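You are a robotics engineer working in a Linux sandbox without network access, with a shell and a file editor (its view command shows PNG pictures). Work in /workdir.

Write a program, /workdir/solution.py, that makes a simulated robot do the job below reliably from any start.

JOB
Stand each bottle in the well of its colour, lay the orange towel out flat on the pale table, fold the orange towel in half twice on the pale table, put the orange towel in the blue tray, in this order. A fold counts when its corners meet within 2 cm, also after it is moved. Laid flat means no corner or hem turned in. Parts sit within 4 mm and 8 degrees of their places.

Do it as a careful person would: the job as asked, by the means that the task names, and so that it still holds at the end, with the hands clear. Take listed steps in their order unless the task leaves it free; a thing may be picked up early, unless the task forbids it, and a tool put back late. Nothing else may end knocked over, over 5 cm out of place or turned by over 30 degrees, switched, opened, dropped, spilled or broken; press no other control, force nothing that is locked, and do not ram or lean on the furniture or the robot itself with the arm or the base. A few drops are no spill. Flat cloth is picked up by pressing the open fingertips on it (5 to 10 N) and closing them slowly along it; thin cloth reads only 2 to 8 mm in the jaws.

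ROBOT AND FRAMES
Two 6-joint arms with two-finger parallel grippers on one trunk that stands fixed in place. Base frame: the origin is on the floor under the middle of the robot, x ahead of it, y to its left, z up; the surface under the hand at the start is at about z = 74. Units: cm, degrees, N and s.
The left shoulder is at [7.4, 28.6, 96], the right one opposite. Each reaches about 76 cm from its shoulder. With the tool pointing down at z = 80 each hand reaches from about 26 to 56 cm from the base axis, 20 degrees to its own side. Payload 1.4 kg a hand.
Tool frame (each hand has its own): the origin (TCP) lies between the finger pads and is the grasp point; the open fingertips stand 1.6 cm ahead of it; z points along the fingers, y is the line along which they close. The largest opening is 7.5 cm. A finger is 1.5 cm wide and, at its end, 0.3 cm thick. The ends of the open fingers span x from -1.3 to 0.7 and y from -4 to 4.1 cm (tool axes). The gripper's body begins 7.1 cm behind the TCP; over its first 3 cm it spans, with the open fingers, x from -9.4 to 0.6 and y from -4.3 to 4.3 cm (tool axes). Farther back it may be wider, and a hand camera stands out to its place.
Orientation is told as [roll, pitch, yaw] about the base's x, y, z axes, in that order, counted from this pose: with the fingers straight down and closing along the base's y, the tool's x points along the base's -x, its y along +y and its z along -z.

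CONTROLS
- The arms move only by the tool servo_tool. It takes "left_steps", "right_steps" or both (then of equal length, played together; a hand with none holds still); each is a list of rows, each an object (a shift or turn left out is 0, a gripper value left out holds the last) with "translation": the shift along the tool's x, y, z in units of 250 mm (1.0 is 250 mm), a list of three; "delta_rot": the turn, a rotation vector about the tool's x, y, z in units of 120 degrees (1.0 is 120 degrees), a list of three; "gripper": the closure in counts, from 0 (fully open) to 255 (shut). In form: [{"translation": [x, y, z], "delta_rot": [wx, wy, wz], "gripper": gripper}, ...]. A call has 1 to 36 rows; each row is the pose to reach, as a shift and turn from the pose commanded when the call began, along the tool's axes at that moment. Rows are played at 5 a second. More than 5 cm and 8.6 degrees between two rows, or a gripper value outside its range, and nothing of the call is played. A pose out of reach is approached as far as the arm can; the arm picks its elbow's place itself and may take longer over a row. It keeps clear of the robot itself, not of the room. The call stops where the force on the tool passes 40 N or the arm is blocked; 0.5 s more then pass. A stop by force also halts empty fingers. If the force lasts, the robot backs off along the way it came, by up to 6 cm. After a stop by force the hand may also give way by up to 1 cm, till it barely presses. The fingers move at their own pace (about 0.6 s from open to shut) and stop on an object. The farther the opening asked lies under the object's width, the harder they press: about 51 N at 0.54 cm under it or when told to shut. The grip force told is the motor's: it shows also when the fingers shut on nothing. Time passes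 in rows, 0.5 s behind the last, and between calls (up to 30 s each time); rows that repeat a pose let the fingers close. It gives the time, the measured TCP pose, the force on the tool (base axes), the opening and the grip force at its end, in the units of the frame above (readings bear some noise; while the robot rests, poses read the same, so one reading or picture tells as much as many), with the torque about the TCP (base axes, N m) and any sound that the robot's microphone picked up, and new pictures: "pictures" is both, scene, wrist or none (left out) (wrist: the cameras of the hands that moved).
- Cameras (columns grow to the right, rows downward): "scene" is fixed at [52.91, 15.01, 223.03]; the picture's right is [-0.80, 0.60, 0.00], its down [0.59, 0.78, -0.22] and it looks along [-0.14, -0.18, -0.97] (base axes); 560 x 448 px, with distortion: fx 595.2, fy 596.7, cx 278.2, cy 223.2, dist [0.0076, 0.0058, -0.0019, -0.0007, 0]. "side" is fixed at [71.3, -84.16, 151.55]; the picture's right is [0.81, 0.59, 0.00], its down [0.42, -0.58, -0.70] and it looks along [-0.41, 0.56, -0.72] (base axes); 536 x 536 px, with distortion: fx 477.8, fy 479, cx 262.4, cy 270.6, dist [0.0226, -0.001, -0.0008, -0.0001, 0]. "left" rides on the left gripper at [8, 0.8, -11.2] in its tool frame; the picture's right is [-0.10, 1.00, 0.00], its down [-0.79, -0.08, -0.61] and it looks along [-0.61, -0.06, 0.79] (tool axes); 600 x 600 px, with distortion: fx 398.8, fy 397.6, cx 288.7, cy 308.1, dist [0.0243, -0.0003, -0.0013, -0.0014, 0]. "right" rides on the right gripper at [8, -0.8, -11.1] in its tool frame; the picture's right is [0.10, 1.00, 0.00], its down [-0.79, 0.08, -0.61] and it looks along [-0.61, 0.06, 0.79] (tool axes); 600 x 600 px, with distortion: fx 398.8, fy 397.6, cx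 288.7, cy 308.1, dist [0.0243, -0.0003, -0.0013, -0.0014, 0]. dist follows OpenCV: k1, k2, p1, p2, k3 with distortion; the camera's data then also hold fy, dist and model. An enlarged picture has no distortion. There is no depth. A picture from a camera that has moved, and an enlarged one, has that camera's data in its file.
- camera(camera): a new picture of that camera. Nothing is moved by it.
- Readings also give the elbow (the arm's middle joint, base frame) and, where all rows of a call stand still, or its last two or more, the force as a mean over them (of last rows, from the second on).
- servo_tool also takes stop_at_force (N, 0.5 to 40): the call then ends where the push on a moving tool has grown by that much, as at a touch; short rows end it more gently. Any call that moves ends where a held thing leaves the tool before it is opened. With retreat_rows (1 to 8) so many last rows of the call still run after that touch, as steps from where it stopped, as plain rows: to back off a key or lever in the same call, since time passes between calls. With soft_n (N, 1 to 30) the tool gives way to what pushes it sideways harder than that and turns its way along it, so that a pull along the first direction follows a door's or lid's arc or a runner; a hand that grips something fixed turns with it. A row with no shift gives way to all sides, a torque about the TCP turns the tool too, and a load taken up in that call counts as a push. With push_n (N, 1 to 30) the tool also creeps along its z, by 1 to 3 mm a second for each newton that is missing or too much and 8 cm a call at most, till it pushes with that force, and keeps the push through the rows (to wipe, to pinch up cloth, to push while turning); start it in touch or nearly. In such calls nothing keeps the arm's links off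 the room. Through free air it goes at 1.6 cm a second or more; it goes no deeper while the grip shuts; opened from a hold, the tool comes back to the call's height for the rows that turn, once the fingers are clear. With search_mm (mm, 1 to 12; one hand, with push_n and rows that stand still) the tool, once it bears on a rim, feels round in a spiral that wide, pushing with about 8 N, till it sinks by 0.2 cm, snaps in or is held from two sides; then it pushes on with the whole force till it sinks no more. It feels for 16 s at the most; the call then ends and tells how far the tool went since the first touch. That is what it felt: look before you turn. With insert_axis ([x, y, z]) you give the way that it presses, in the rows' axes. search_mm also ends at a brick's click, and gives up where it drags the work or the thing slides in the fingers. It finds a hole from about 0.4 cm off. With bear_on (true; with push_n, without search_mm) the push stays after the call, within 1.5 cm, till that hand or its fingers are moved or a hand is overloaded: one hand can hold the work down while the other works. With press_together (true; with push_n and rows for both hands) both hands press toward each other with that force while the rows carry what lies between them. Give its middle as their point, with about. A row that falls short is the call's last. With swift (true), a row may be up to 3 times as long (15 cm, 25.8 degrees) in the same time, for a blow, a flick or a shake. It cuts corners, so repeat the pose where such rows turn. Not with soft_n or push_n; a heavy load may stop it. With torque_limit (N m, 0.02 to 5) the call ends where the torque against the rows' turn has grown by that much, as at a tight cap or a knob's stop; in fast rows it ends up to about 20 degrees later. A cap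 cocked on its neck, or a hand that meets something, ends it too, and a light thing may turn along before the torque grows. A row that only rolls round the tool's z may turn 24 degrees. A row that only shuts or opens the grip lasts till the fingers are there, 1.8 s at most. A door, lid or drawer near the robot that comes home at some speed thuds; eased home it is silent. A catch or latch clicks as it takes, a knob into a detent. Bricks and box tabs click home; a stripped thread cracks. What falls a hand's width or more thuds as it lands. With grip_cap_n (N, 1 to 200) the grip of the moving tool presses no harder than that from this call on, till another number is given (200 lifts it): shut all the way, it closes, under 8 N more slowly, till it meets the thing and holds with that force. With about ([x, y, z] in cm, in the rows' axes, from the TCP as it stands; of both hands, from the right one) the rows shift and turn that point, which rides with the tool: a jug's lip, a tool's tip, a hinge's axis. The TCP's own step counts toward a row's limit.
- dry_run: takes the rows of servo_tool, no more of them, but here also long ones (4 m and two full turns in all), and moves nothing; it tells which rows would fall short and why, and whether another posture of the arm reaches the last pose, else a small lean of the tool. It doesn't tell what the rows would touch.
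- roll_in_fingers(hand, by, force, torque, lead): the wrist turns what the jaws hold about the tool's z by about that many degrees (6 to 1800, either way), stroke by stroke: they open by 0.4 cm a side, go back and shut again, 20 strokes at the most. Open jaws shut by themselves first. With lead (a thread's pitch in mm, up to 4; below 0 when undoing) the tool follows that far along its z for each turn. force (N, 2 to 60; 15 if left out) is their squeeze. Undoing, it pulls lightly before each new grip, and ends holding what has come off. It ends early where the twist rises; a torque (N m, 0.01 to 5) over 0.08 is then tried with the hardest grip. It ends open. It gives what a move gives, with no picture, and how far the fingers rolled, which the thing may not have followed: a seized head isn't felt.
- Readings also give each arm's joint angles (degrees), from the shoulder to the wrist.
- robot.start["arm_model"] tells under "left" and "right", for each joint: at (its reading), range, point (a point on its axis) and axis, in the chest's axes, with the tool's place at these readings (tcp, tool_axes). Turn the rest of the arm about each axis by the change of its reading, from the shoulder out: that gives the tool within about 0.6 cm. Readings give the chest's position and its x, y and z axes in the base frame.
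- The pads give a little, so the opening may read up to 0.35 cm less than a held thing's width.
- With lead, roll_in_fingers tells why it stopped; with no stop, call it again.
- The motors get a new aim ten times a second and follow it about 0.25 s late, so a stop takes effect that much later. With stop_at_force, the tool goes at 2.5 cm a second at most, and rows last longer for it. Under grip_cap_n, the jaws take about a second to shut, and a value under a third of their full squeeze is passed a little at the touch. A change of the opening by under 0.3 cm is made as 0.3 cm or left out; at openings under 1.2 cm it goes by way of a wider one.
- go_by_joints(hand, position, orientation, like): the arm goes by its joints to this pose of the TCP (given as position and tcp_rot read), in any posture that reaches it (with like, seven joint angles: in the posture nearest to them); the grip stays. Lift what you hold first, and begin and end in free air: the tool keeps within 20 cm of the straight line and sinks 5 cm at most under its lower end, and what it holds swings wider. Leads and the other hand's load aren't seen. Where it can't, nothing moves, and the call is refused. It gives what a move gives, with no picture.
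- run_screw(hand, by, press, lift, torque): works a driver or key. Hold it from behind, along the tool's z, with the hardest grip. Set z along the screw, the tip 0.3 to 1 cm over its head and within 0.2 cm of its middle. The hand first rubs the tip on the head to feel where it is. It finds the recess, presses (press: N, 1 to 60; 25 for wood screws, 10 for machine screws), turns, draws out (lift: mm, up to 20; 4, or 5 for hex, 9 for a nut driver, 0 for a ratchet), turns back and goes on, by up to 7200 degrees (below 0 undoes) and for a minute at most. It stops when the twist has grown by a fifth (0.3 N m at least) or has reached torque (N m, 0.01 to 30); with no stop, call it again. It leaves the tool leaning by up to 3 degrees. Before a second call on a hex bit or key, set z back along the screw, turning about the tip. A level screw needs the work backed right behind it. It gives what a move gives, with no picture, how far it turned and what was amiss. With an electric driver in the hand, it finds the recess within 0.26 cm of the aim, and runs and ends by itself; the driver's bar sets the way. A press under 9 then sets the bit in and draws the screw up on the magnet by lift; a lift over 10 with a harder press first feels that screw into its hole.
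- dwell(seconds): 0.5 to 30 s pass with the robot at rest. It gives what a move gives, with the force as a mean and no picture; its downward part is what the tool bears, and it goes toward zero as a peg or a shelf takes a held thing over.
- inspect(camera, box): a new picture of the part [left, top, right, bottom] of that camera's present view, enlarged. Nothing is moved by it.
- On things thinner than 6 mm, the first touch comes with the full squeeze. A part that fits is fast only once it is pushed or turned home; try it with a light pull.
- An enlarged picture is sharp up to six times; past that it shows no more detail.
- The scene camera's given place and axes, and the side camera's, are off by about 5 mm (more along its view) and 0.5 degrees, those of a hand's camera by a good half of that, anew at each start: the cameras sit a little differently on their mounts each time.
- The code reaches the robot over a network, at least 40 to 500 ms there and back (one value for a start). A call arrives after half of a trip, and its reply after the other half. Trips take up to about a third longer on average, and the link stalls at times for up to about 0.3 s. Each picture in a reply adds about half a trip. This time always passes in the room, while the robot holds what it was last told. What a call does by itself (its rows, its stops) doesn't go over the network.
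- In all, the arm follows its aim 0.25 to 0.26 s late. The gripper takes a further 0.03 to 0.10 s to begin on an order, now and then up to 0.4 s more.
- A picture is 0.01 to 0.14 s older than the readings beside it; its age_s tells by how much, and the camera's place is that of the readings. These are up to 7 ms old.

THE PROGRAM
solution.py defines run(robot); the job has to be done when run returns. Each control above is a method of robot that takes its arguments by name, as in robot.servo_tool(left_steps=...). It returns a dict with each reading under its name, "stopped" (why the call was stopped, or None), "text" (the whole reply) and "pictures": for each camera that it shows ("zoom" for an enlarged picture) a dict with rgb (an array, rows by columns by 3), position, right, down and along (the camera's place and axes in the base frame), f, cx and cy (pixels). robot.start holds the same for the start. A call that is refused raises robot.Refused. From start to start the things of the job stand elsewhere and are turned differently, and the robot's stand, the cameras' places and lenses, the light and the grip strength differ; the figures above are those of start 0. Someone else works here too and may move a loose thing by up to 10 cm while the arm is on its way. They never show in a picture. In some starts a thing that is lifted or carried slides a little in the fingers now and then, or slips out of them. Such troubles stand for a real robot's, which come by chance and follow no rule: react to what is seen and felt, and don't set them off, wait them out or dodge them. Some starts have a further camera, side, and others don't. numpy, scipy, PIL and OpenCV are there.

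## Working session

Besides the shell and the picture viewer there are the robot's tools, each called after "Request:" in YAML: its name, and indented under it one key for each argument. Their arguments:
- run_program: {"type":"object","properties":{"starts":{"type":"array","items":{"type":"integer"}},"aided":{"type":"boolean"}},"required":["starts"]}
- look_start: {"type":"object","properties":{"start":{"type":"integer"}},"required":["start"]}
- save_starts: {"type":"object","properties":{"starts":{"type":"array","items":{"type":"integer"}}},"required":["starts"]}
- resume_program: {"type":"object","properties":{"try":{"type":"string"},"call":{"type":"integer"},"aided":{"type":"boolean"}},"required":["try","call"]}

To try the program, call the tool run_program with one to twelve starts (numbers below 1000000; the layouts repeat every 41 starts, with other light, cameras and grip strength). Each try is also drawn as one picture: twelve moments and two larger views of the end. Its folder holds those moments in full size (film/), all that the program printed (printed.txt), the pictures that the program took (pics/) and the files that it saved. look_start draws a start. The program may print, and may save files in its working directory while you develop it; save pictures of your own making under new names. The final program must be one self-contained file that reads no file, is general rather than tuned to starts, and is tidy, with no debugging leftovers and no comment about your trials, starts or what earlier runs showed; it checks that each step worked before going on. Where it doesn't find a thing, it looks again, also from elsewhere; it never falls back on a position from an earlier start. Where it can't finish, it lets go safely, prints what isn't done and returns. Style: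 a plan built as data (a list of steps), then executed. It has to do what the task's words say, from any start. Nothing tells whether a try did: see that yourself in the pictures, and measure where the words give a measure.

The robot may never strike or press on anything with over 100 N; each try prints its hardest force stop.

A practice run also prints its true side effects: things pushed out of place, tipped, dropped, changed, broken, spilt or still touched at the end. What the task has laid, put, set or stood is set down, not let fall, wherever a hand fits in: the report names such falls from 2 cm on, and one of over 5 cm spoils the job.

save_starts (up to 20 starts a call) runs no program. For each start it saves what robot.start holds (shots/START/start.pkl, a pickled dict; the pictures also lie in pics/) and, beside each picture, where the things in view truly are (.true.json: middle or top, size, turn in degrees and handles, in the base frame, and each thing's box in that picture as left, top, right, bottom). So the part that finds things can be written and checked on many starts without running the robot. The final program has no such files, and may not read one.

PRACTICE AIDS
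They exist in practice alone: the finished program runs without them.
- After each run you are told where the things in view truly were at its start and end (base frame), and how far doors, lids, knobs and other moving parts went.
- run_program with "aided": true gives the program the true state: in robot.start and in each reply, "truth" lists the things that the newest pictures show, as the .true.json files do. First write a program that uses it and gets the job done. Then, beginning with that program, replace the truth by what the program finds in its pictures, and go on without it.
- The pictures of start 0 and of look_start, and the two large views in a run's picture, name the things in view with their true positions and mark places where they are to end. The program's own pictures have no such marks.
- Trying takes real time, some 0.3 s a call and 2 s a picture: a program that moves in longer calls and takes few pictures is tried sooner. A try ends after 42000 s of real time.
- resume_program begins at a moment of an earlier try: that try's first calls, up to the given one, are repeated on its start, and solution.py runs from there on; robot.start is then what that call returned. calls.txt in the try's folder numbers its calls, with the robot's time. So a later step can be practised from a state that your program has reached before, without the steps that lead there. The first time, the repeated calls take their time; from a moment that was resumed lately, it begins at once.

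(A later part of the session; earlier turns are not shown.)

View /workdir/viz/sc0.jpg

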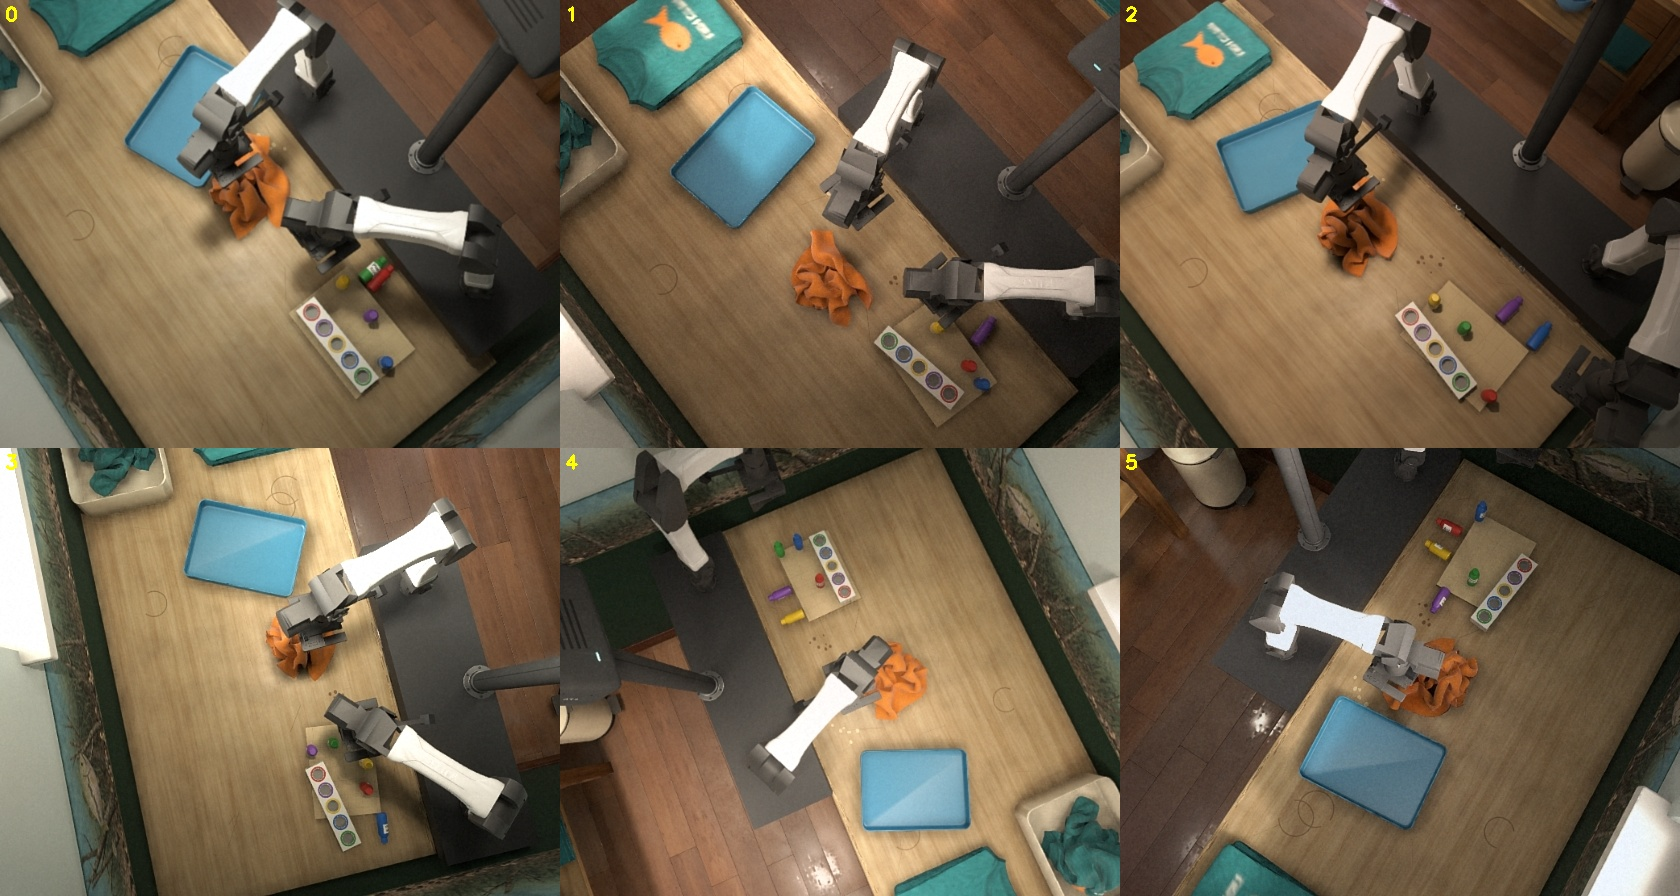

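View /workdir/viz/sc6.jpg

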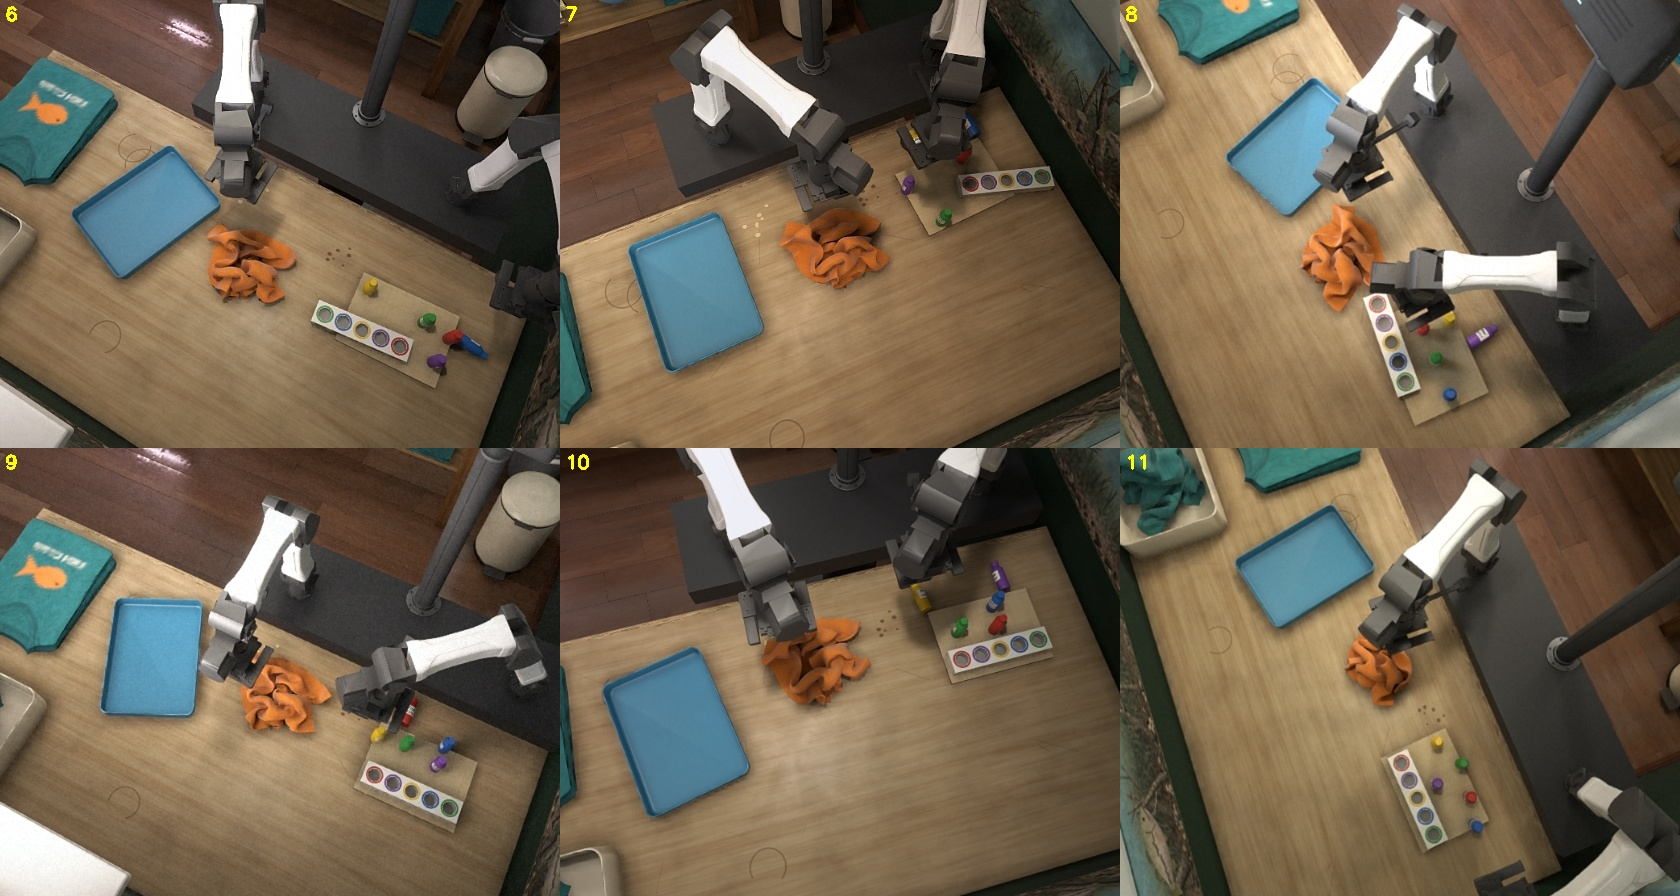

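View /workdir/viz/sc18.jpg

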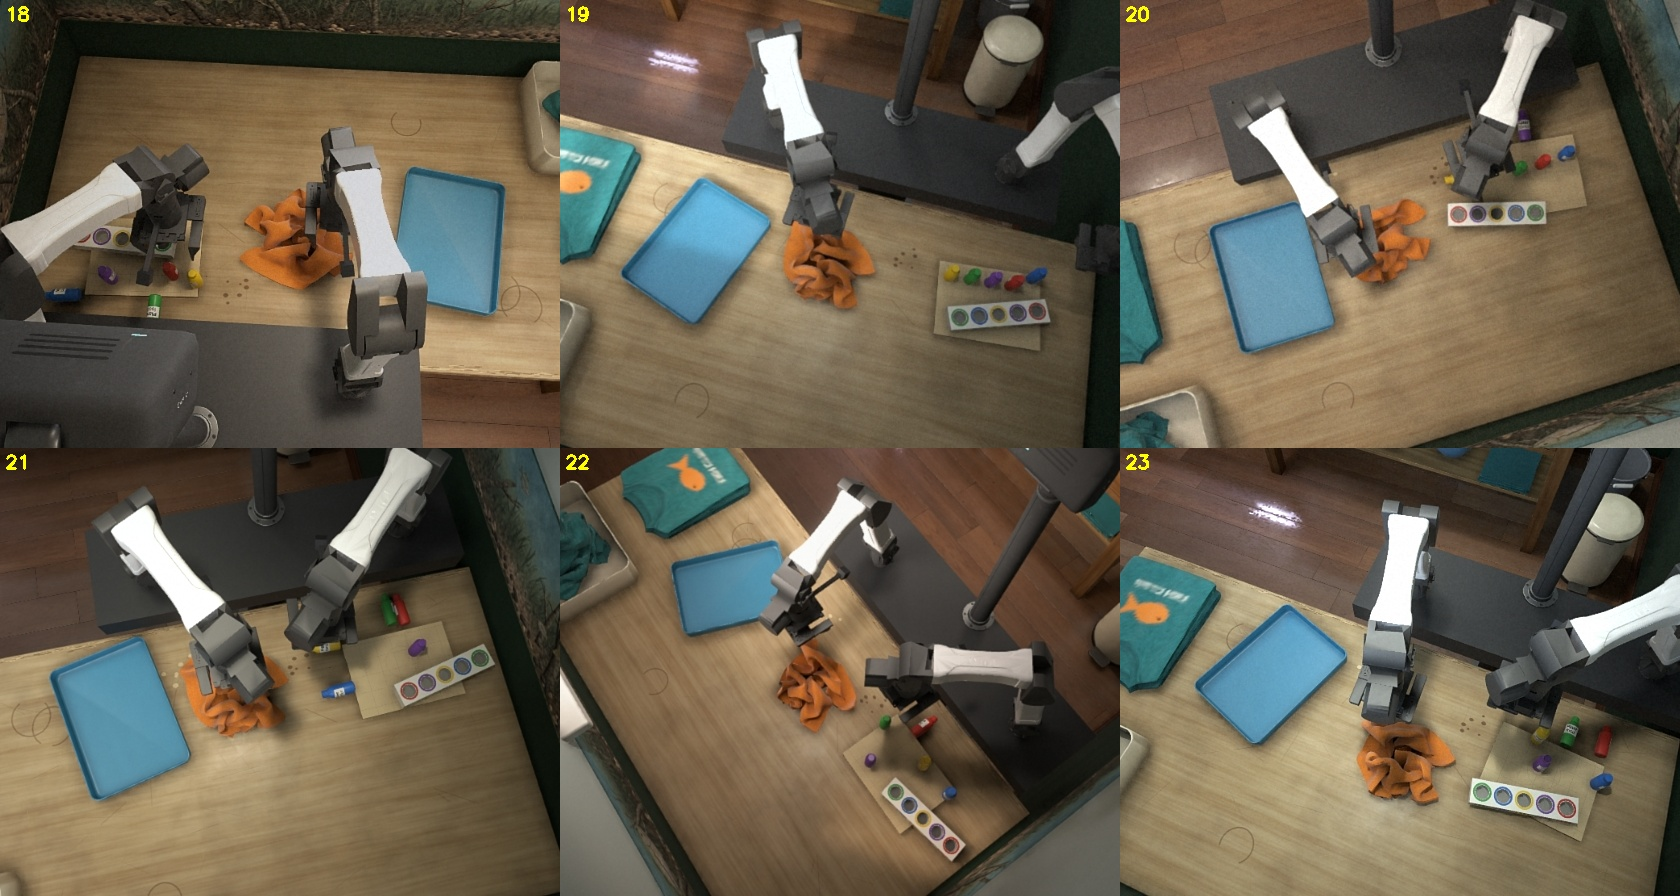

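```bash
cd /workdir; cat > dev/kin.py <<'E'
from common import *
from scipy.spatial.transform import Rotation as Rot
np.set_printoptions(precision=3,suppress=True,linewidth=160)
def zero(m):
    at=np.array(m['at']);P=np.array(m['point']);A=np.array(m['axis'])
    q0=np.array([0,0,0,90,90,90,0.])
    R=np.eye(3);t=np.zeros(3);out=[]
    for i in range(7):
        if i==2: continue
        out.append(np.r_[R@P[i]+t,R@A[i]])
        r=Rot.from_rotvec(A[i]/np.linalg.norm(A[i])*np.radians(q0[i]-at[i])).as_matrix()
        t=R@(P[i]-r@P[i])+t;R=R@r
    return np.array(out),R@np.array(m['tcp'])+t,R@np.array(m['tool_axes']).T
for s in (0,5):
    d=load(s)
    for h in ('left','right'):
        for x in zero(d['arm_model'][h]): print(x)
for s in range(0,30,3):
    d=load(s)
    print(s,[(c,p['f'],p['rgb'].shape[:2]) for c,p in d['pictures'].items()],d['pictures']['side']['position'],d['pictures']['left']['dist'])
montage([load(s)['pictures']['side']['rgb'] for s in (2,5,9,17,22,27)],3,'/workdir/viz/a.jpg',(2,5,9,17,22,27))
E
cd dev; python3 kin.py
```

```text
[[ 6.    30.    -4.09   0.     0.    -1.   ]
 [ 7.994 29.997  0.     0.     1.     0.   ]
 [ 8.    30.001 26.406  0.     1.    -0.   ]
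 [32.5   29.996 32.409  0.     1.     0.   ]
 [36.45  29.995 25.01   1.    -0.     0.   ]
 [32.493 30.001 21.479 -0.     0.     1.   ]]
[28.092 29.998  8.376]
[[-1.  0.  0.]
 [ 0.  1. -0.]
 [-0. -0. -1.]]
[[  6.    -30.     -4.09    0.      0.      1.   ]
 [  8.006 -29.994   0.      0.      1.      0.   ]
 [  8.006 -30.     26.396   0.      1.      0.   ]
 [ 32.501 -29.994  32.393   0.      1.      0.   ]
 [ 36.449 -29.996  24.992  -1.     -0.      0.   ]
 [ 32.505 -30.004  21.463  -0.     -0.     -1.   ]]
[ 28.1   -30.      8.371]
[[-1. -0. -0.]
 [-0.  1. -0.]
 [ 0. -0. -1.]]
[[ 6.    30.    -4.09   0.     0.    -1.   ]
 [ 7.995 29.996  0.     0.     1.     0.   ]
 [ 7.996 29.995 26.399  0.     1.     0.   ]
 [32.494 29.994 32.402  0.     1.    -0.   ]
 [36.452 30.    24.997  1.    -0.     0.   ]
 [32.493 29.995 21.472  0.     0.     1.   ]]
[28.094 29.994  8.367]
[[-1.  0. -0.]
 [ 0.  1. -0.]
 [ 0. -0. -1.]]
[[  6.    -30.     -4.09    0.      0.      1.   ]
 [  7.999 -29.998   0.     -0.      1.      0.   ]
 [  8.001 -30.002  26.399  -0.      1.      0.   ]
 [ 32.499 -29.993  32.398  -0.      1.     -0.   ]
 [ 36.45  -30.002  25.     -1.     -0.     -0.   ]
 [ 32.5   -29.998  21.468   0.     -0.     -1.   ]]
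[ 28.104 -29.995   8.373]
[[-1.  0.  0.]
 [-0.  1. -0.]
 [-0. -0. -1.]]
0 [('scene', 595.2, (448, 560)), ('right', 398.8, (600, 600)), ('left', 398.8, (600, 600)), ('side', 477.8, (536, 536))] [ 71.3  -84.16 151.55] [ 0.024 -0.    -0.001 -0.001  0.   ]
3 [('scene', 422.0, (448, 560)), ('right', 398.8, (600, 600)), ('left', 398.8, (600, 600)), ('side', 599.7, (536, 536))] [  80.66 -108.47  194.02] [ 0.024 -0.    -0.001 -0.001  0.   ]
6 [('scene', 467.7, (448, 560)), ('right', 398.8, (600, 600)), ('left', 398.8, (600, 600)), ('side', 589.4, (536, 536))] [ 81.54 -88.5  196.25] [ 0.024 -0.    -0.001 -0.001  0.   ]
9 [('scene', 593.8, (448, 560)), ('right', 398.8, (600, 600)), ('left', 398.8, (600, 600)), ('side', 470.4, (536, 536))] [ 84.66 -83.89 159.18] [ 0.024 -0.    -0.001 -0.001  0.   ]
12 [('scene', 432.5, (448, 560)), ('right', 398.8, (600, 600)), ('left', 398.8, (600, 600)), ('side', 481.6, (536, 536))] [ 82.55 -66.74 162.37] [ 0.024 -0.    -0.001 -0.001  0.   ]
15 [('scene', 595.2, (448, 560)), ('right', 398.8, (600, 600)), ('left', 398.8, (600, 600)), ('side', 489.4, (536, 536))] [ 84.66 -76.28 148.44] [ 0.024 -0.    -0.001 -0.001  0.   ]
18 [('scene', 524.6, (448, 560)), ('right', 398.8, (600, 600)), ('left', 398.8, (600, 600)), ('side', 445.0, (536, 536))] [ 82.17 -65.15 171.26] [ 0.024 -0.    -0.001 -0.001  0.   ]
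21 [('scene', 494.8, (448, 560)), ('right', 398.8, (600, 600)), ('left', 398.8, (600, 600)), ('side', 509.8, (536, 536))] [ 91.83 -64.78 153.63] [ 0.024 -0.    -0.001 -0.001  0.   ]
24 [('scene', 576.0, (448, 560)), ('right', 398.8, (600, 600)), ('left', 398.8, (600, 600)), ('side', 449.3, (536, 536))] [ 78.14 -67.41 165.11] [ 0.024 -0.    -0.001 -0.001  0.   ]
27 [('scene', 337.1, (448, 560)), ('right', 398.8, (600, 600)), ('left', 398.8, (600, 600)), ('side', 448.5, (536, 536))] [ 72.28 -69.44 161.53] [ 0.024 -0.    -0.001 -0.001  0.   ]
```

View /workdir/viz/a.jpg

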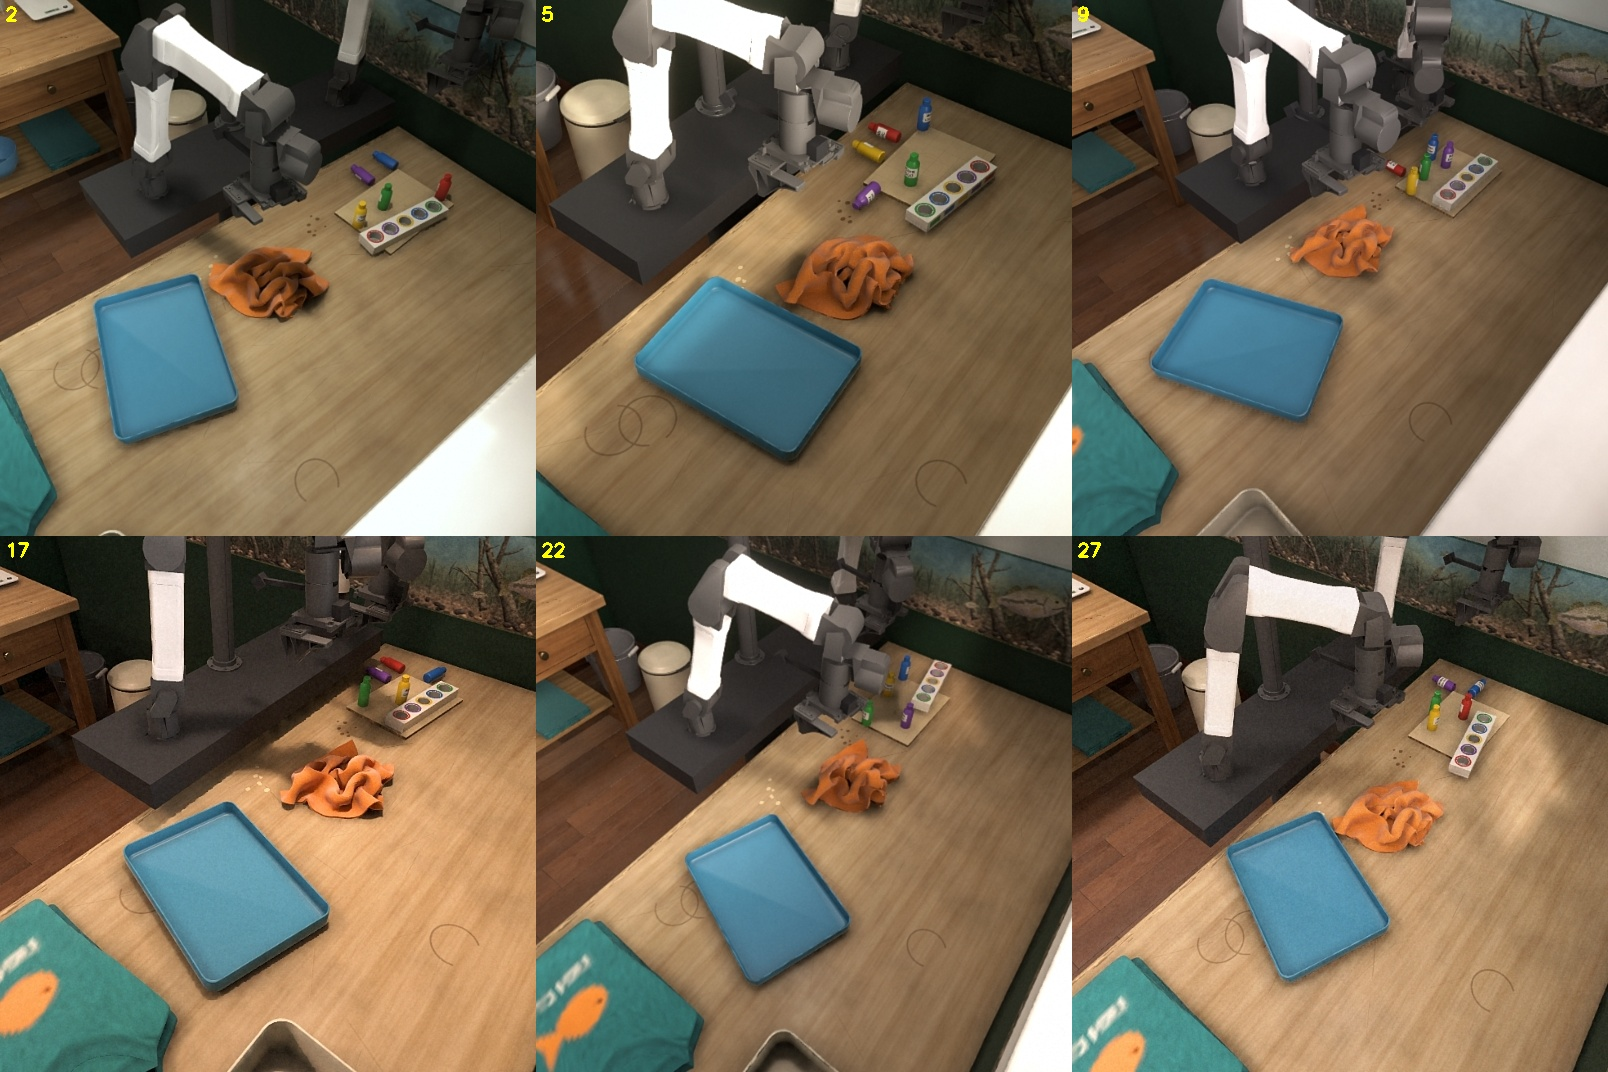

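```bash
cd /workdir; mkdir -p src; cat > src/lib0.py <<'E'
import numpy as np, cv2, pickle, time, os, json
from scipy.spatial.transform import Rotation as Rot
np.set_printoptions(precision=2,suppress=True,linewidth=170)
DOWN=np.diag([-1.,1.,-1.])
SIDE={'left':1,'right':-1}
def rot(ax,deg): return Rot.from_euler(ax,deg,degrees=True).as_matrix()
def tool(yaw=0,lean=0,spin=0):
    return rot('z',yaw)@rot('y',-lean)@rot('z',spin)@DOWN
def ik(h,p,R):
    w=p+R@np.array([-4.4,0,-16.63])-np.array([6,30*SIDE[h],96])
    az=np.degrees(np.arctan2(w[1],w[0]))
    pitch,a6,a7=Rot.from_matrix(rot('z',-az)@R@DOWN).as_euler('YXZ',degrees=True)
    r=np.hypot(w[0],w[1])+7.4*np.sin(np.radians(pitch))-2; z=w[2]+7.4*np.cos(np.radians(pitch))
    a,b=26.4,np.hypot(24.5,6)
    c=(r*r+z*z-a*a-b*b)/(2*a*b)
    if abs(c)>1: return None
    e=np.arccos(c)
    q2=np.degrees(np.arctan2(r,z)-np.arctan2(b*np.sin(e),a+b*np.cos(e)))
    q4=np.degrees(e+np.arctan2(6,24.5))
    return np.array([az,q2,q4,180+pitch-q2-q4,a6,a7])
LIM=np.array([[-140,140],[-88,118],[14,175],[-88,88],[-88,88],[-118,118]])
def margin(h,p,R):
    q=ik(h,np.array(p,float),R)
    return -99 if q is None else min((q-LIM[:,0]).min(),(LIM[:,1]-q).min())
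class Bot:
    def __init__(s,robot):
        s.r=robot;s.last=robot.start;s.n=0;s.log=[]
        s.cmd={h:s.pose(h) for h in SIDE}
    def pose(s,h):
        return np.array(s.last[h+'_position'],float),rot('xyz',s.last[h+'_tcp_rot'])@DOWN
    def call(s,name,**k):
        o=getattr(s.r,name)(**k);s.n+=1
        if 'left_position' in o: s.last=o
        s.log.append((s.n,name,{a:b for a,b in o.items() if a!='pictures'}))
        pickle.dump(s.log,open('log.pkl','wb'))
        return o
    def move(s,paths,speed=20,grip=None,hold=0,tag='',**k):
        n=len(next(iter(paths.values())))
        cur={h:s.cmd[h] for h in paths};rows={h:[] for h in paths}
        for i in range(n):
            m=1
            for h in paths:
                p,R=paths[h][i];p=np.array(p,float)
                m=max(m,int(np.ceil(np.linalg.norm(p-cur[h][0])/(speed/5))),int(np.ceil(np.degrees(Rot.from_matrix(cur[h][1].T@R).magnitude())/8.3)))
            for h in paths:
                p,R=paths[h][i];p=np.array(p,float);p0,R0=cur[h];v=Rot.from_matrix(R0.T@R).as_rotvec()
                rows[h]+=[(p0+(p-p0)*j/m,R0@Rot.from_rotvec(v*j/m).as_matrix()) for j in range(1,m+1)]
                cur[h]=(p,R)
        for h in rows: rows[h]+=[rows[h][-1]]*hold
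        N=len(rows[h])
        for a in range(0,N,36):
            kw=dict(k)
            if a+36<N: kw.pop('pictures',None)
            for h in paths:
                p0,R0=s.cmd[h]
                kw[h+'_steps']=[dict(translation=(R0.T@(p-p0)/25).tolist(),delta_rot=(Rot.from_matrix(R0.T@R).as_rotvec(degrees=True)/120).tolist(),**({} if grip is None else {'gripper':grip})) for p,R in rows[h][a:a+36]]
                s.cmd[h]=rows[h][a:a+36][-1]
            o=s.call('servo_tool',**kw)
            for h in paths:
                p,R=s.pose(h)
                print(s.n,tag,h,'t',o['time'],'p',p,'err',p-s.cmd[h][0],Rot.from_matrix(R@s.cmd[h][1].T).as_rotvec(degrees=True),'F',o[h+'_force'],'w',o[h+'_grip_width'],o[h+'_finger_force'],'q',o[h+'_joint angles'],o['stopped'])
            if o['stopped']:
                print(o['text'])
                for h in paths: s.cmd[h]=s.pose(h)
                break
        return o
    def go(s,h,p,R=None,**k):
        return s.move({h:[(p,s.cmd[h][1] if R is None else R)]},**k)
    def grip(s,h,g,n=1,**k):
        return s.move({h:[s.cmd[h]]},grip=g,hold=n-1,**k)
def thing(o,name):
    t=o.get('truth');t=t['things'] if isinstance(t,dict) else t
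    for x in t or []:
        if x['name']==name: return x
E
cat > src/e1.py <<'E'
def run(robot):
    b=Bot(robot)
    print(robot.start.keys(), robot.start['truth'])
    for h in SIDE: print(ik(h,*b.pose(h)),robot.start[h+'_joint angles'])
    o=b.move({'left':[((30,20,100),tool(0))],'right':[((25,-45,100),tool(-35))]},pictures='both')
    print(o['text'])
    o=b.call('inspect',camera='scene',box=[280,250,420,400]);print(o['text'],{k:(v if k!='rgb' else v.shape) for k,v in o['pictures']['zoom'].items()})
    o=b.call('inspect',camera='scene',box=[170,110,330,270])
    T=thing(o,'orange towel');print(T)
    b.go('left',(38,22,92),tool(0),pictures='wrist')
    b.go('left',(30,30,100),tool(0))
    c=np.array(T['own_corners'][2])
    p=np.array([c[0],c[1]-2,85])
    b.go('right',p,tool(80),pictures='wrist')
    o=b.go('right',(p[0],p[1],77),speed=10,grip=100)
    o=b.go('right',(p[0],p[1],73),speed=2,stop_at_force=6,pictures='wrist')
    o=b.grip('right',255,n=6,push_n=5,pictures='wrist')
    print(o['text'])
    b.cmd['right']=b.pose('right')
    b.go('right',(p[0],p[1]-5,95),speed=10,pictures='both')
    o=b.go('right',(40,-15,130),tool(30,60),speed=10,pictures='both');print(thing(o,'orange towel'))
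    o=b.call('camera',camera='side');print(thing(o,'orange towel'))
E
cat src/lib0.py src/e1.py > solution.py
```

```text
(no output)
```

Request:
run_program:
  starts: [0]
  aided: true

```text
start 0: the program ran to its end; ended at 23 s after 12 calls; force stops 0; side effects: drip towel is still touched; picture: runs/003_start0/film.png
truly, at the start (base frame, cm): white bottle holder middle [39.1, 22.4, 76.3], turned -88.0 degrees; green treatment bottle middle [20.4, 13.5, 75.4], turned 95.0 degrees; blue treatment bottle middle [32.5, 32.6, 78.9], turned 27.0 degrees; yellow treatment bottle middle [28.9, 11.7, 78.9], turned -88.0 degrees; purple treatment bottle middle [28.6, 22.1, 78.9], turned -88.0 degrees; red treatment bottle middle [20.2, 16.4, 75.4], turned -82.0 degrees; orange towel middle [33.4, -22.4, 76.4], its own corners [[42.5, -24.1, 74.3], [39.5, -13.2, 74.3], [32.8, -9.0, 74.3], [20.2, -30.2, 74.5]], 28% lying open; pale table top [50.0, -29.2, 74.0], turned 90.0 degrees; towel tray top [32.7, -45.9, 74.4], turned -67.0 degrees; small project board middle [34.1, 22.2, 74.4], turned -88.0 degrees; blue tray middle [32.7, -45.9, 75.7], turned -67.0 degrees
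truly, at the end (base frame, cm): white bottle holder middle [39.1, 22.4, 76.3], turned -88.0 degrees; green treatment bottle middle [20.4, 13.5, 75.4], turned 95.0 degrees; blue treatment bottle middle [32.5, 32.6, 78.9], turned 27.0 degrees; yellow treatment bottle middle [28.9, 11.7, 78.9], turned -88.0 degrees; purple treatment bottle middle [28.6, 22.1, 78.9], turned -88.0 degrees; red treatment bottle middle [20.2, 16.4, 75.4], turned -82.0 degrees; orange towel middle [40.5, -14.8, 100.7], its own corners [[36.2, -11.6, 74.4], [47.5, -13.3, 86.3], [41.4, -14.2, 129.7], [39.5, -18.3, 102.2]], 11% lying open; pale table top [50.0, -29.2, 74.0], turned 90.0 degrees; towel tray top [32.7, -45.9, 74.4], turned -67.0 degrees; small project board middle [34.1, 22.2, 74.4], turned -88.0 degrees
_position: [32.77, -10.9, 75.89]
right_tcp_rot: [-0.1, -0.1, 80.1]
right_force: [1.3, 1.8, 2.0]
right_torque: [-0.03, 0.07, 0.01]
right_grip_width: 4.59
right_finger_force: 0.0
right_joint angles: [40.4, 36.5, 0.0, 110.5, 32.8, 90.0, -39.7]
right_elbow: [19.49, -18.5, 117.21]
right joints allow a turn about the tool's z of: [160.0, -80.0]
chest position: [0.01, -0.01, 96.01]
chest axes: [[1.0, 0.0, 0.0], [0.0, 1.0, 0.0], [0.0, 0.0, 1.0]]
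stopped in row 6 (right hand): the force on the tool changed by as much as was asked; the commanded pose now lies on the row's line, as far along as the tool got
9  right t 15.1 p [ 32.56 -11.03  76.01] err [-0.21 -0.13  0.12] [-0.54  0.4   0.1 ] F [-0.3, 1.7, 7.5] w 0.37 50.4 q [40.6, 36.5, 0.0, 110.4, 33.7, 90.2, -39.6] None
time: 15.1
left_position: [30.18, 30.29, 99.95]
left_tcp_rot: [0.6, 0.1, 0.2]
left_force: [-0.6, 0.4, -0.2]
left_mean force: [0.47, 0.12, 0.2]
left_torque: [0.02, 0.01, 0.04]
left_grip_width: 7.51
left_finger_force: 0.0
left_joint angles: [-0.3, 3.1, 0.0, 97.0, 80.0, 90.6, -0.2]
left_elbow: [9.4, 29.99, 122.38]
right_position: [32.56, -11.03, 76.01]
right_tcp_rot: [0.2, 0.5, 80.2]
right_force: [-0.3, 1.7, 7.5]
right_mean force: [-0.25, 0.63, 6.51]
right_torque: [-0.04, 0.01, 0.04]
right_grip_width: 0.37
right_finger_force: 50.4
right_joint angles: [40.6, 36.5, 0.0, 110.4, 33.7, 90.2, -39.6]
right_elbow: [19.4, -18.51, 117.21]
right joints allow a turn about the tool's z of: [160.0, -80.0]
chest position: [0.0, -0.01, 96.01]
chest axes: [[1.0, 0.0, 0.0001], [0.0, 1.0, -0.0001], [-0.0001, 0.0001, 1.0]]
10  right t 17.9 p [ 32.96 -16.08  94.7 ] err [ 0.16 -0.08 -0.3 ] [ 0.13 -0.43  0.  ] F [0.6, 0.5, -1.2] w 0.37 50.9 q [33.5, 13.5, 0.0, 97.0, 69.5, 90.3, -46.6] None
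11  right t 22.7 p [ 39.63 -15.11 128.89] err [-0.37 -0.11 -1.11] [-0.68  0.06  1.25] F [-0.2, -1.4, -1.6] w 0.37 50.9 q [20.6, 16.4, 0.0, 18.3, 86.2, 81.1, -5.9] None
{'name': 'orange towel', 'centre': [40.3, -14.0, 100.7], 'corners': [[34.6, -15.7, 86.9], [42.7, -19.8, 83.0], [48.9, -12.6, 86.6], [37.3, -5.3, 84.4]], 'top_z': 129.7, 'own_corners': [[34.2, -10.1, 74.7], [48.9, -12.6, 86.6], [41.4, -14.2, 129.7], [39.8, -17.8, 101.9]], 'lies_open': 0.12}
{'name': 'orange towel', 'centre': [40.4, -14.8, 100.7], 'corners': [[35.2, -15.7, 86.8], [42.2, -22.0, 83.2], [48.7, -15.4, 88.1], [40.0, -6.7, 84.1]], 'top_z': 129.7, 'own_corners': [[35.8, -10.4, 74.5], [48.6, -15.0, 86.3], [41.4, -14.2, 129.7], [39.4, -18.5, 102.1]], 'lies_open': 0.11}
```

```bash
cd /workdir/runs/003_start0; ls . film pics; cat calls.txt; grep -v '^left_\|^right_\|^chest' printed.txt | cut -c1-330 | head -40
```

```text
.:
calls.txt
film
film.png
log.pkl
pics
printed.txt
solution.py

film:
00_0s.png
01_2s.png
02_2s.png
03_9s.png
04_9s.png
05_15s.png
06_15s.png
07_18s.png
08_18s.png
09_23s.png
10_23s.png
11_23s.png

pics:
000_left.json
000_left.png
000_right.json
000_right.png
000_scene.json
000_scene.png
000_side.json
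000_side.png
001_left.json
001_left.png
001_right.json
001_right.png
001_scene.json
001_scene.png
002_zoom.json
002_zoom.png
003_zoom.json
003_zoom.png
004_left.json
004_left.png
006_right.json
006_right.png
009_right.json
009_right.png
010_right.json
010_right.png
012_right.json
012_right.png
012_scene.json
012_scene.png
013_right.json
013_right.png
013_scene.json
013_scene.png
014_side.json
014_side.png
1 1.9 s servo_tool
2 2.4 s inspect
3 2.7 s inspect
4 4.2 s servo_tool
5 5.8 s servo_tool
6 9.3 s servo_tool
7 11.0 s servo_tool
8 12.9 s servo_tool
9 15.1 s servo_tool
10 17.9 s servo_tool
11 22.7 s servo_tool
12 23.1 s camera
dict_keys(['stopped', 'text', 'time', 'left_position', 'left_tcp_rot', 'left_force', 'left_torque', 'left_grip_width', 'left_finger_force', 'left_joint angles', 'left_elbow', 'right_position', 'right_tcp_rot', 'right_force', 'right_torque', 'right_grip_width', 'right_finger_force', 'right_joint angles', 'right_elbow', 'chest pos
[-46.17  21.1   80.89  78.3    0.28  45.97] [46.1, 21.1, 0.0, 80.9, 78.3, 90.2, 45.9]
[ 13.39  10.48  81.51  87.75   0.25 -13.29] [13.4, 10.4, 0.0, 81.6, 87.7, 89.7, 13.3]
1  left t 1.9 p [ 29.98  20.09 100.13] err [-0.02  0.09  0.13] [0.3 0.1 0.1] F [0.1, 0.6, -0.7] w 7.51 0.0 q [19.4, 6.5, 0.0, 92.9, 80.8, 90.2, 19.5] None
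1  right t 1.9 p [ 25.08 -45.11  99.77] err [ 0.08 -0.11 -0.23] [-0.11 -0.16 -0.  ] F [-1.1, 1.9, -1.3] w 7.51 0.1 q [-37.9, 3.3, 0.0, 97.3, 79.3, 90.0, -2.9] None
time: 1.9
left joints allow a turn about the tool's z of: [140.0, -100.0]
right joints allow a turn about the tool's z of: [130.0, -120.0]
2.97 times; it has an f, cx and cy of its own {'position': array([ 52.91,  15.01, 223.03]), 'right': array([-0.8,  0.6,  0. ]), 'down': array([ 0.59,  0.78, -0.22]), 'along': array([-0.14, -0.18, -0.97]), 'f': 1769.6, 'cx': 66.4, 'cy': -79.5, 'age_s': 0.056, 'rgb': (445, 560, 3)}
{'name': 'orange towel', 'centre': [33.4, -22.4, 76.4], 'corners': [[20.2, -30.2, 74.5], [37.9, -30.3, 75.2], [42.8, -12.8, 75.6], [29.6, -10.7, 74.5]], 'top_z': 81.7, 'own_corners': [[42.5, -24.1, 74.3], [39.5, -13.2, 74.3], [32.8, -9.0, 74.3], [20.2, -30.2, 74.5]], 'lies_open': 0.28}
4  left t 4.2 p [37.73 22.32 92.08] err [-0.27  0.32  0.08] [0.4 0.2 0.1] F [-3.7, 0.5, -0.3] w 7.51 0.1 q [12.1, 22.7, 0.0, 90.8, 66.8, 90.3, 12.3] None
5  left t 5.8 p [30.15 30.28 99.93] err [ 0.15  0.28 -0.07] [0.5 0.2 0.2] F [-1.3, -0.3, -1.3] w 7.51 0.1 q [-0.3, 3.1, 0.0, 97.0, 80.0, 90.5, -0.2] None
6  right t 9.3 p [ 32.65 -11.08  84.89] err [-0.15 -0.08 -0.11] [ 0.18 -0.13 -0.4 ] F [-2.0, -2.3, 0.0] w 7.51 0.0 q [40.3, 25.0, 0.0, 104.6, 50.2, 90.0, -39.3] None
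7  right t 11.0 p [ 32.89 -10.83  77.06] err [0.09 0.17 0.06] [ 0.28 -0.15 -0.  ] F [-0.6, -0.4, 0.2] w 4.59 0.2 q [40.3, 35.0, 0.0, 109.8, 35.0, 89.9, -39.6] None
8  right t 12.9 p [ 32.77 -10.9   75.89] err [-0.03  0.1   2.89] [ 0.08 -0.12  0.1 ] F [1.3, 1.8, 2.0] w 4.59 0.0 q [40.4, 36.5, 0.0, 110.5, 32.8, 90.0, -39.7] stopped in row 6 (right hand): the force on the tool changed by as much as was asked; the commanded pose now lies on the row's line, as far along as the tool got
time: 12.9
right joints allow a turn about the tool's z of: [160.0, -80.0]
stopped in row 6 (right hand): the force on the tool changed by as much as was asked; the commanded pose now lies on the row's line, as far along as the tool got
9  right t 15.1 p [ 32.56 -11.03  76.01] err [-0.21 -0.13  0.12] [-0.54  0.4   0.1 ] F [-0.3, 1.7, 7.5] w 0.37 50.4 q [40.6, 36.5, 0.0, 110.4, 33.7, 90.2, -39.6] None
time: 15.1
right joints allow a turn about the tool's z of: [160.0, -80.0]
10  right t 17.9 p [ 32.96 -16.08  94.7 ] err [ 0.16 -0.08 -0.3 ] [ 0.13 -0.43  0.  ] F [0.6, 0.5, -1.2] w 0.37 50.9 q [33.5, 13.5, 0.0, 97.0, 69.5, 90.3, -46.6] None
11  right t 22.7 p [ 39.63 -15.11 128.89] err [-0.37 -0.11 -1.11] [-0.68  0.06  1.25] F [-0.2, -1.4, -1.6] w 0.37 50.9 q [20.6, 16.4, 0.0, 18.3, 86.2, 81.1, -5.9] None
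{'name': 'orange towel', 'centre': [40.3, -14.0, 100.7], 'corners': [[34.6, -15.7, 86.9], [42.7, -19.8, 83.0], [48.9, -12.6, 86.6], [37.3, -5.3, 84.4]], 'top_z': 129.7, 'own_corners': [[34.2, -10.1, 74.7], [48.9, -12.6, 86.6], [41.4, -14.2, 129.7], [39.8, -17.8, 101.9]], 'lies_open': 0.12}
{'name': 'orange towel', 'centre': [40.4, -14.8, 100.7], 'corners': [[35.2, -15.7, 86.8], [42.2, -22.0, 83.2], [48.7, -15.4, 88.1], [40.0, -6.7, 84.1]], 'top_z': 129.7, 'own_corners': [[35.8, -10.4, 74.5], [48.6, -15.0, 86.3], [41.4, -14.2, 129.7], [39.4, -18.5, 102.1]], 'lies_open': 0.11}
```

View /workdir/runs/003_start0/film.png

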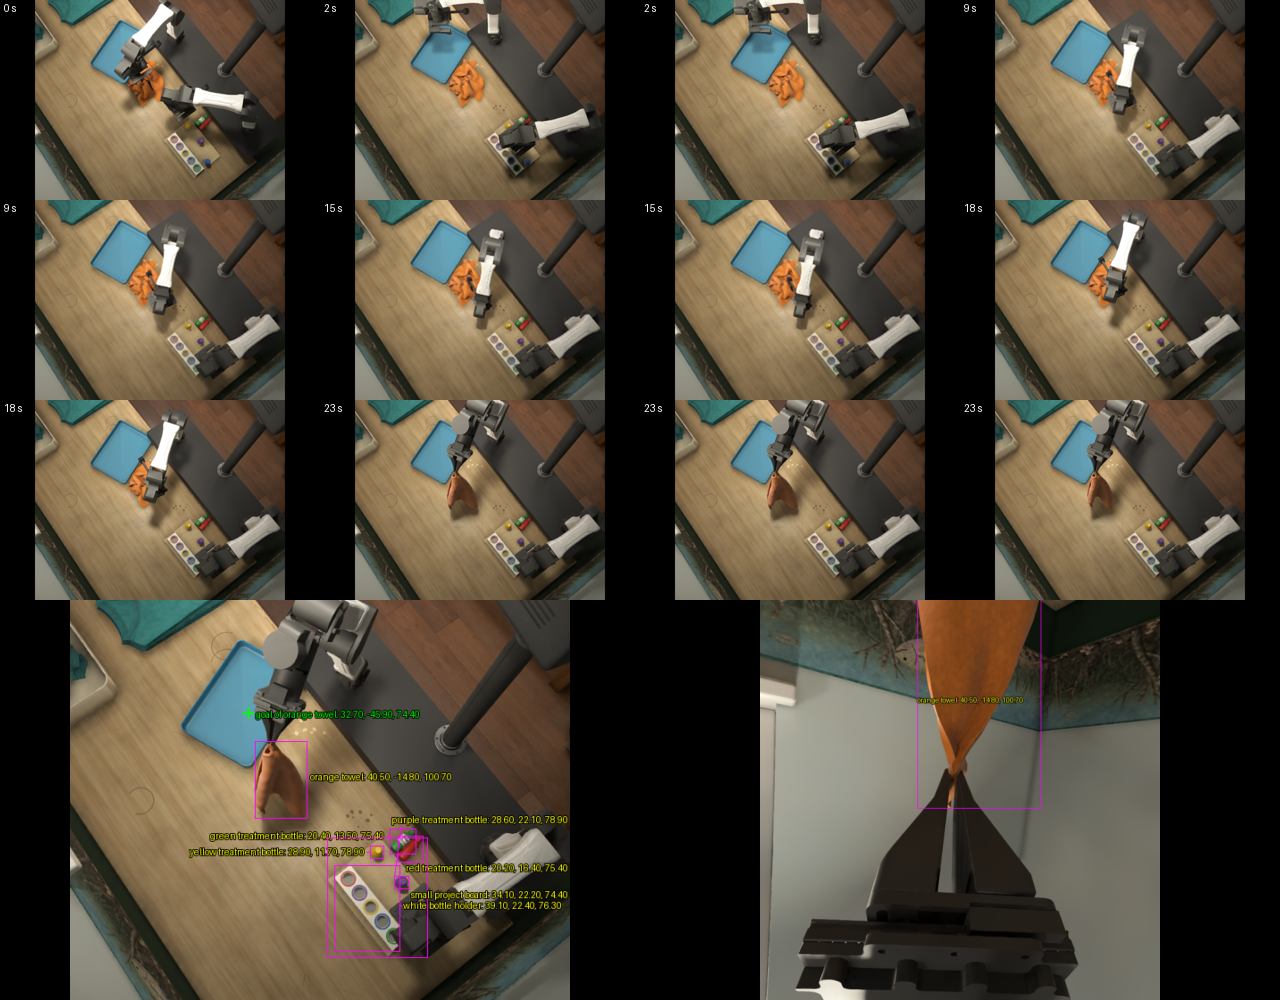

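```bash
cd /workdir; cat > dev/m.py <<'E'
#!/usr/bin/env python3
# m.py rundir cols size names...
import sys,glob,cv2
sys.path.insert(0,'/workdir/dev')
from common import *
d=sorted(glob.glob('/workdir/runs/'+sys.argv[1]+'*'))[0];cols=int(sys.argv[2]);size=int(sys.argv[3])
fs=[]
for n in sys.argv[4:]:
    fs+=sorted(glob.glob(f'{d}/pics/{n}*.png')+glob.glob(f'{d}/{n}*.png')+glob.glob(f'{d}/{n}*.jpg'))
montage([cv2.imread(f)[:,:,::-1] for f in fs],cols,'/workdir/viz/a.jpg',[os.path.basename(f)[:-4] for f in fs],size)
print(len(fs),'pictures')
E
chmod +x dev/m.py; dev/m.py 003 3 560 002 003 004 006 009 014
```

```text
6 pictures
```

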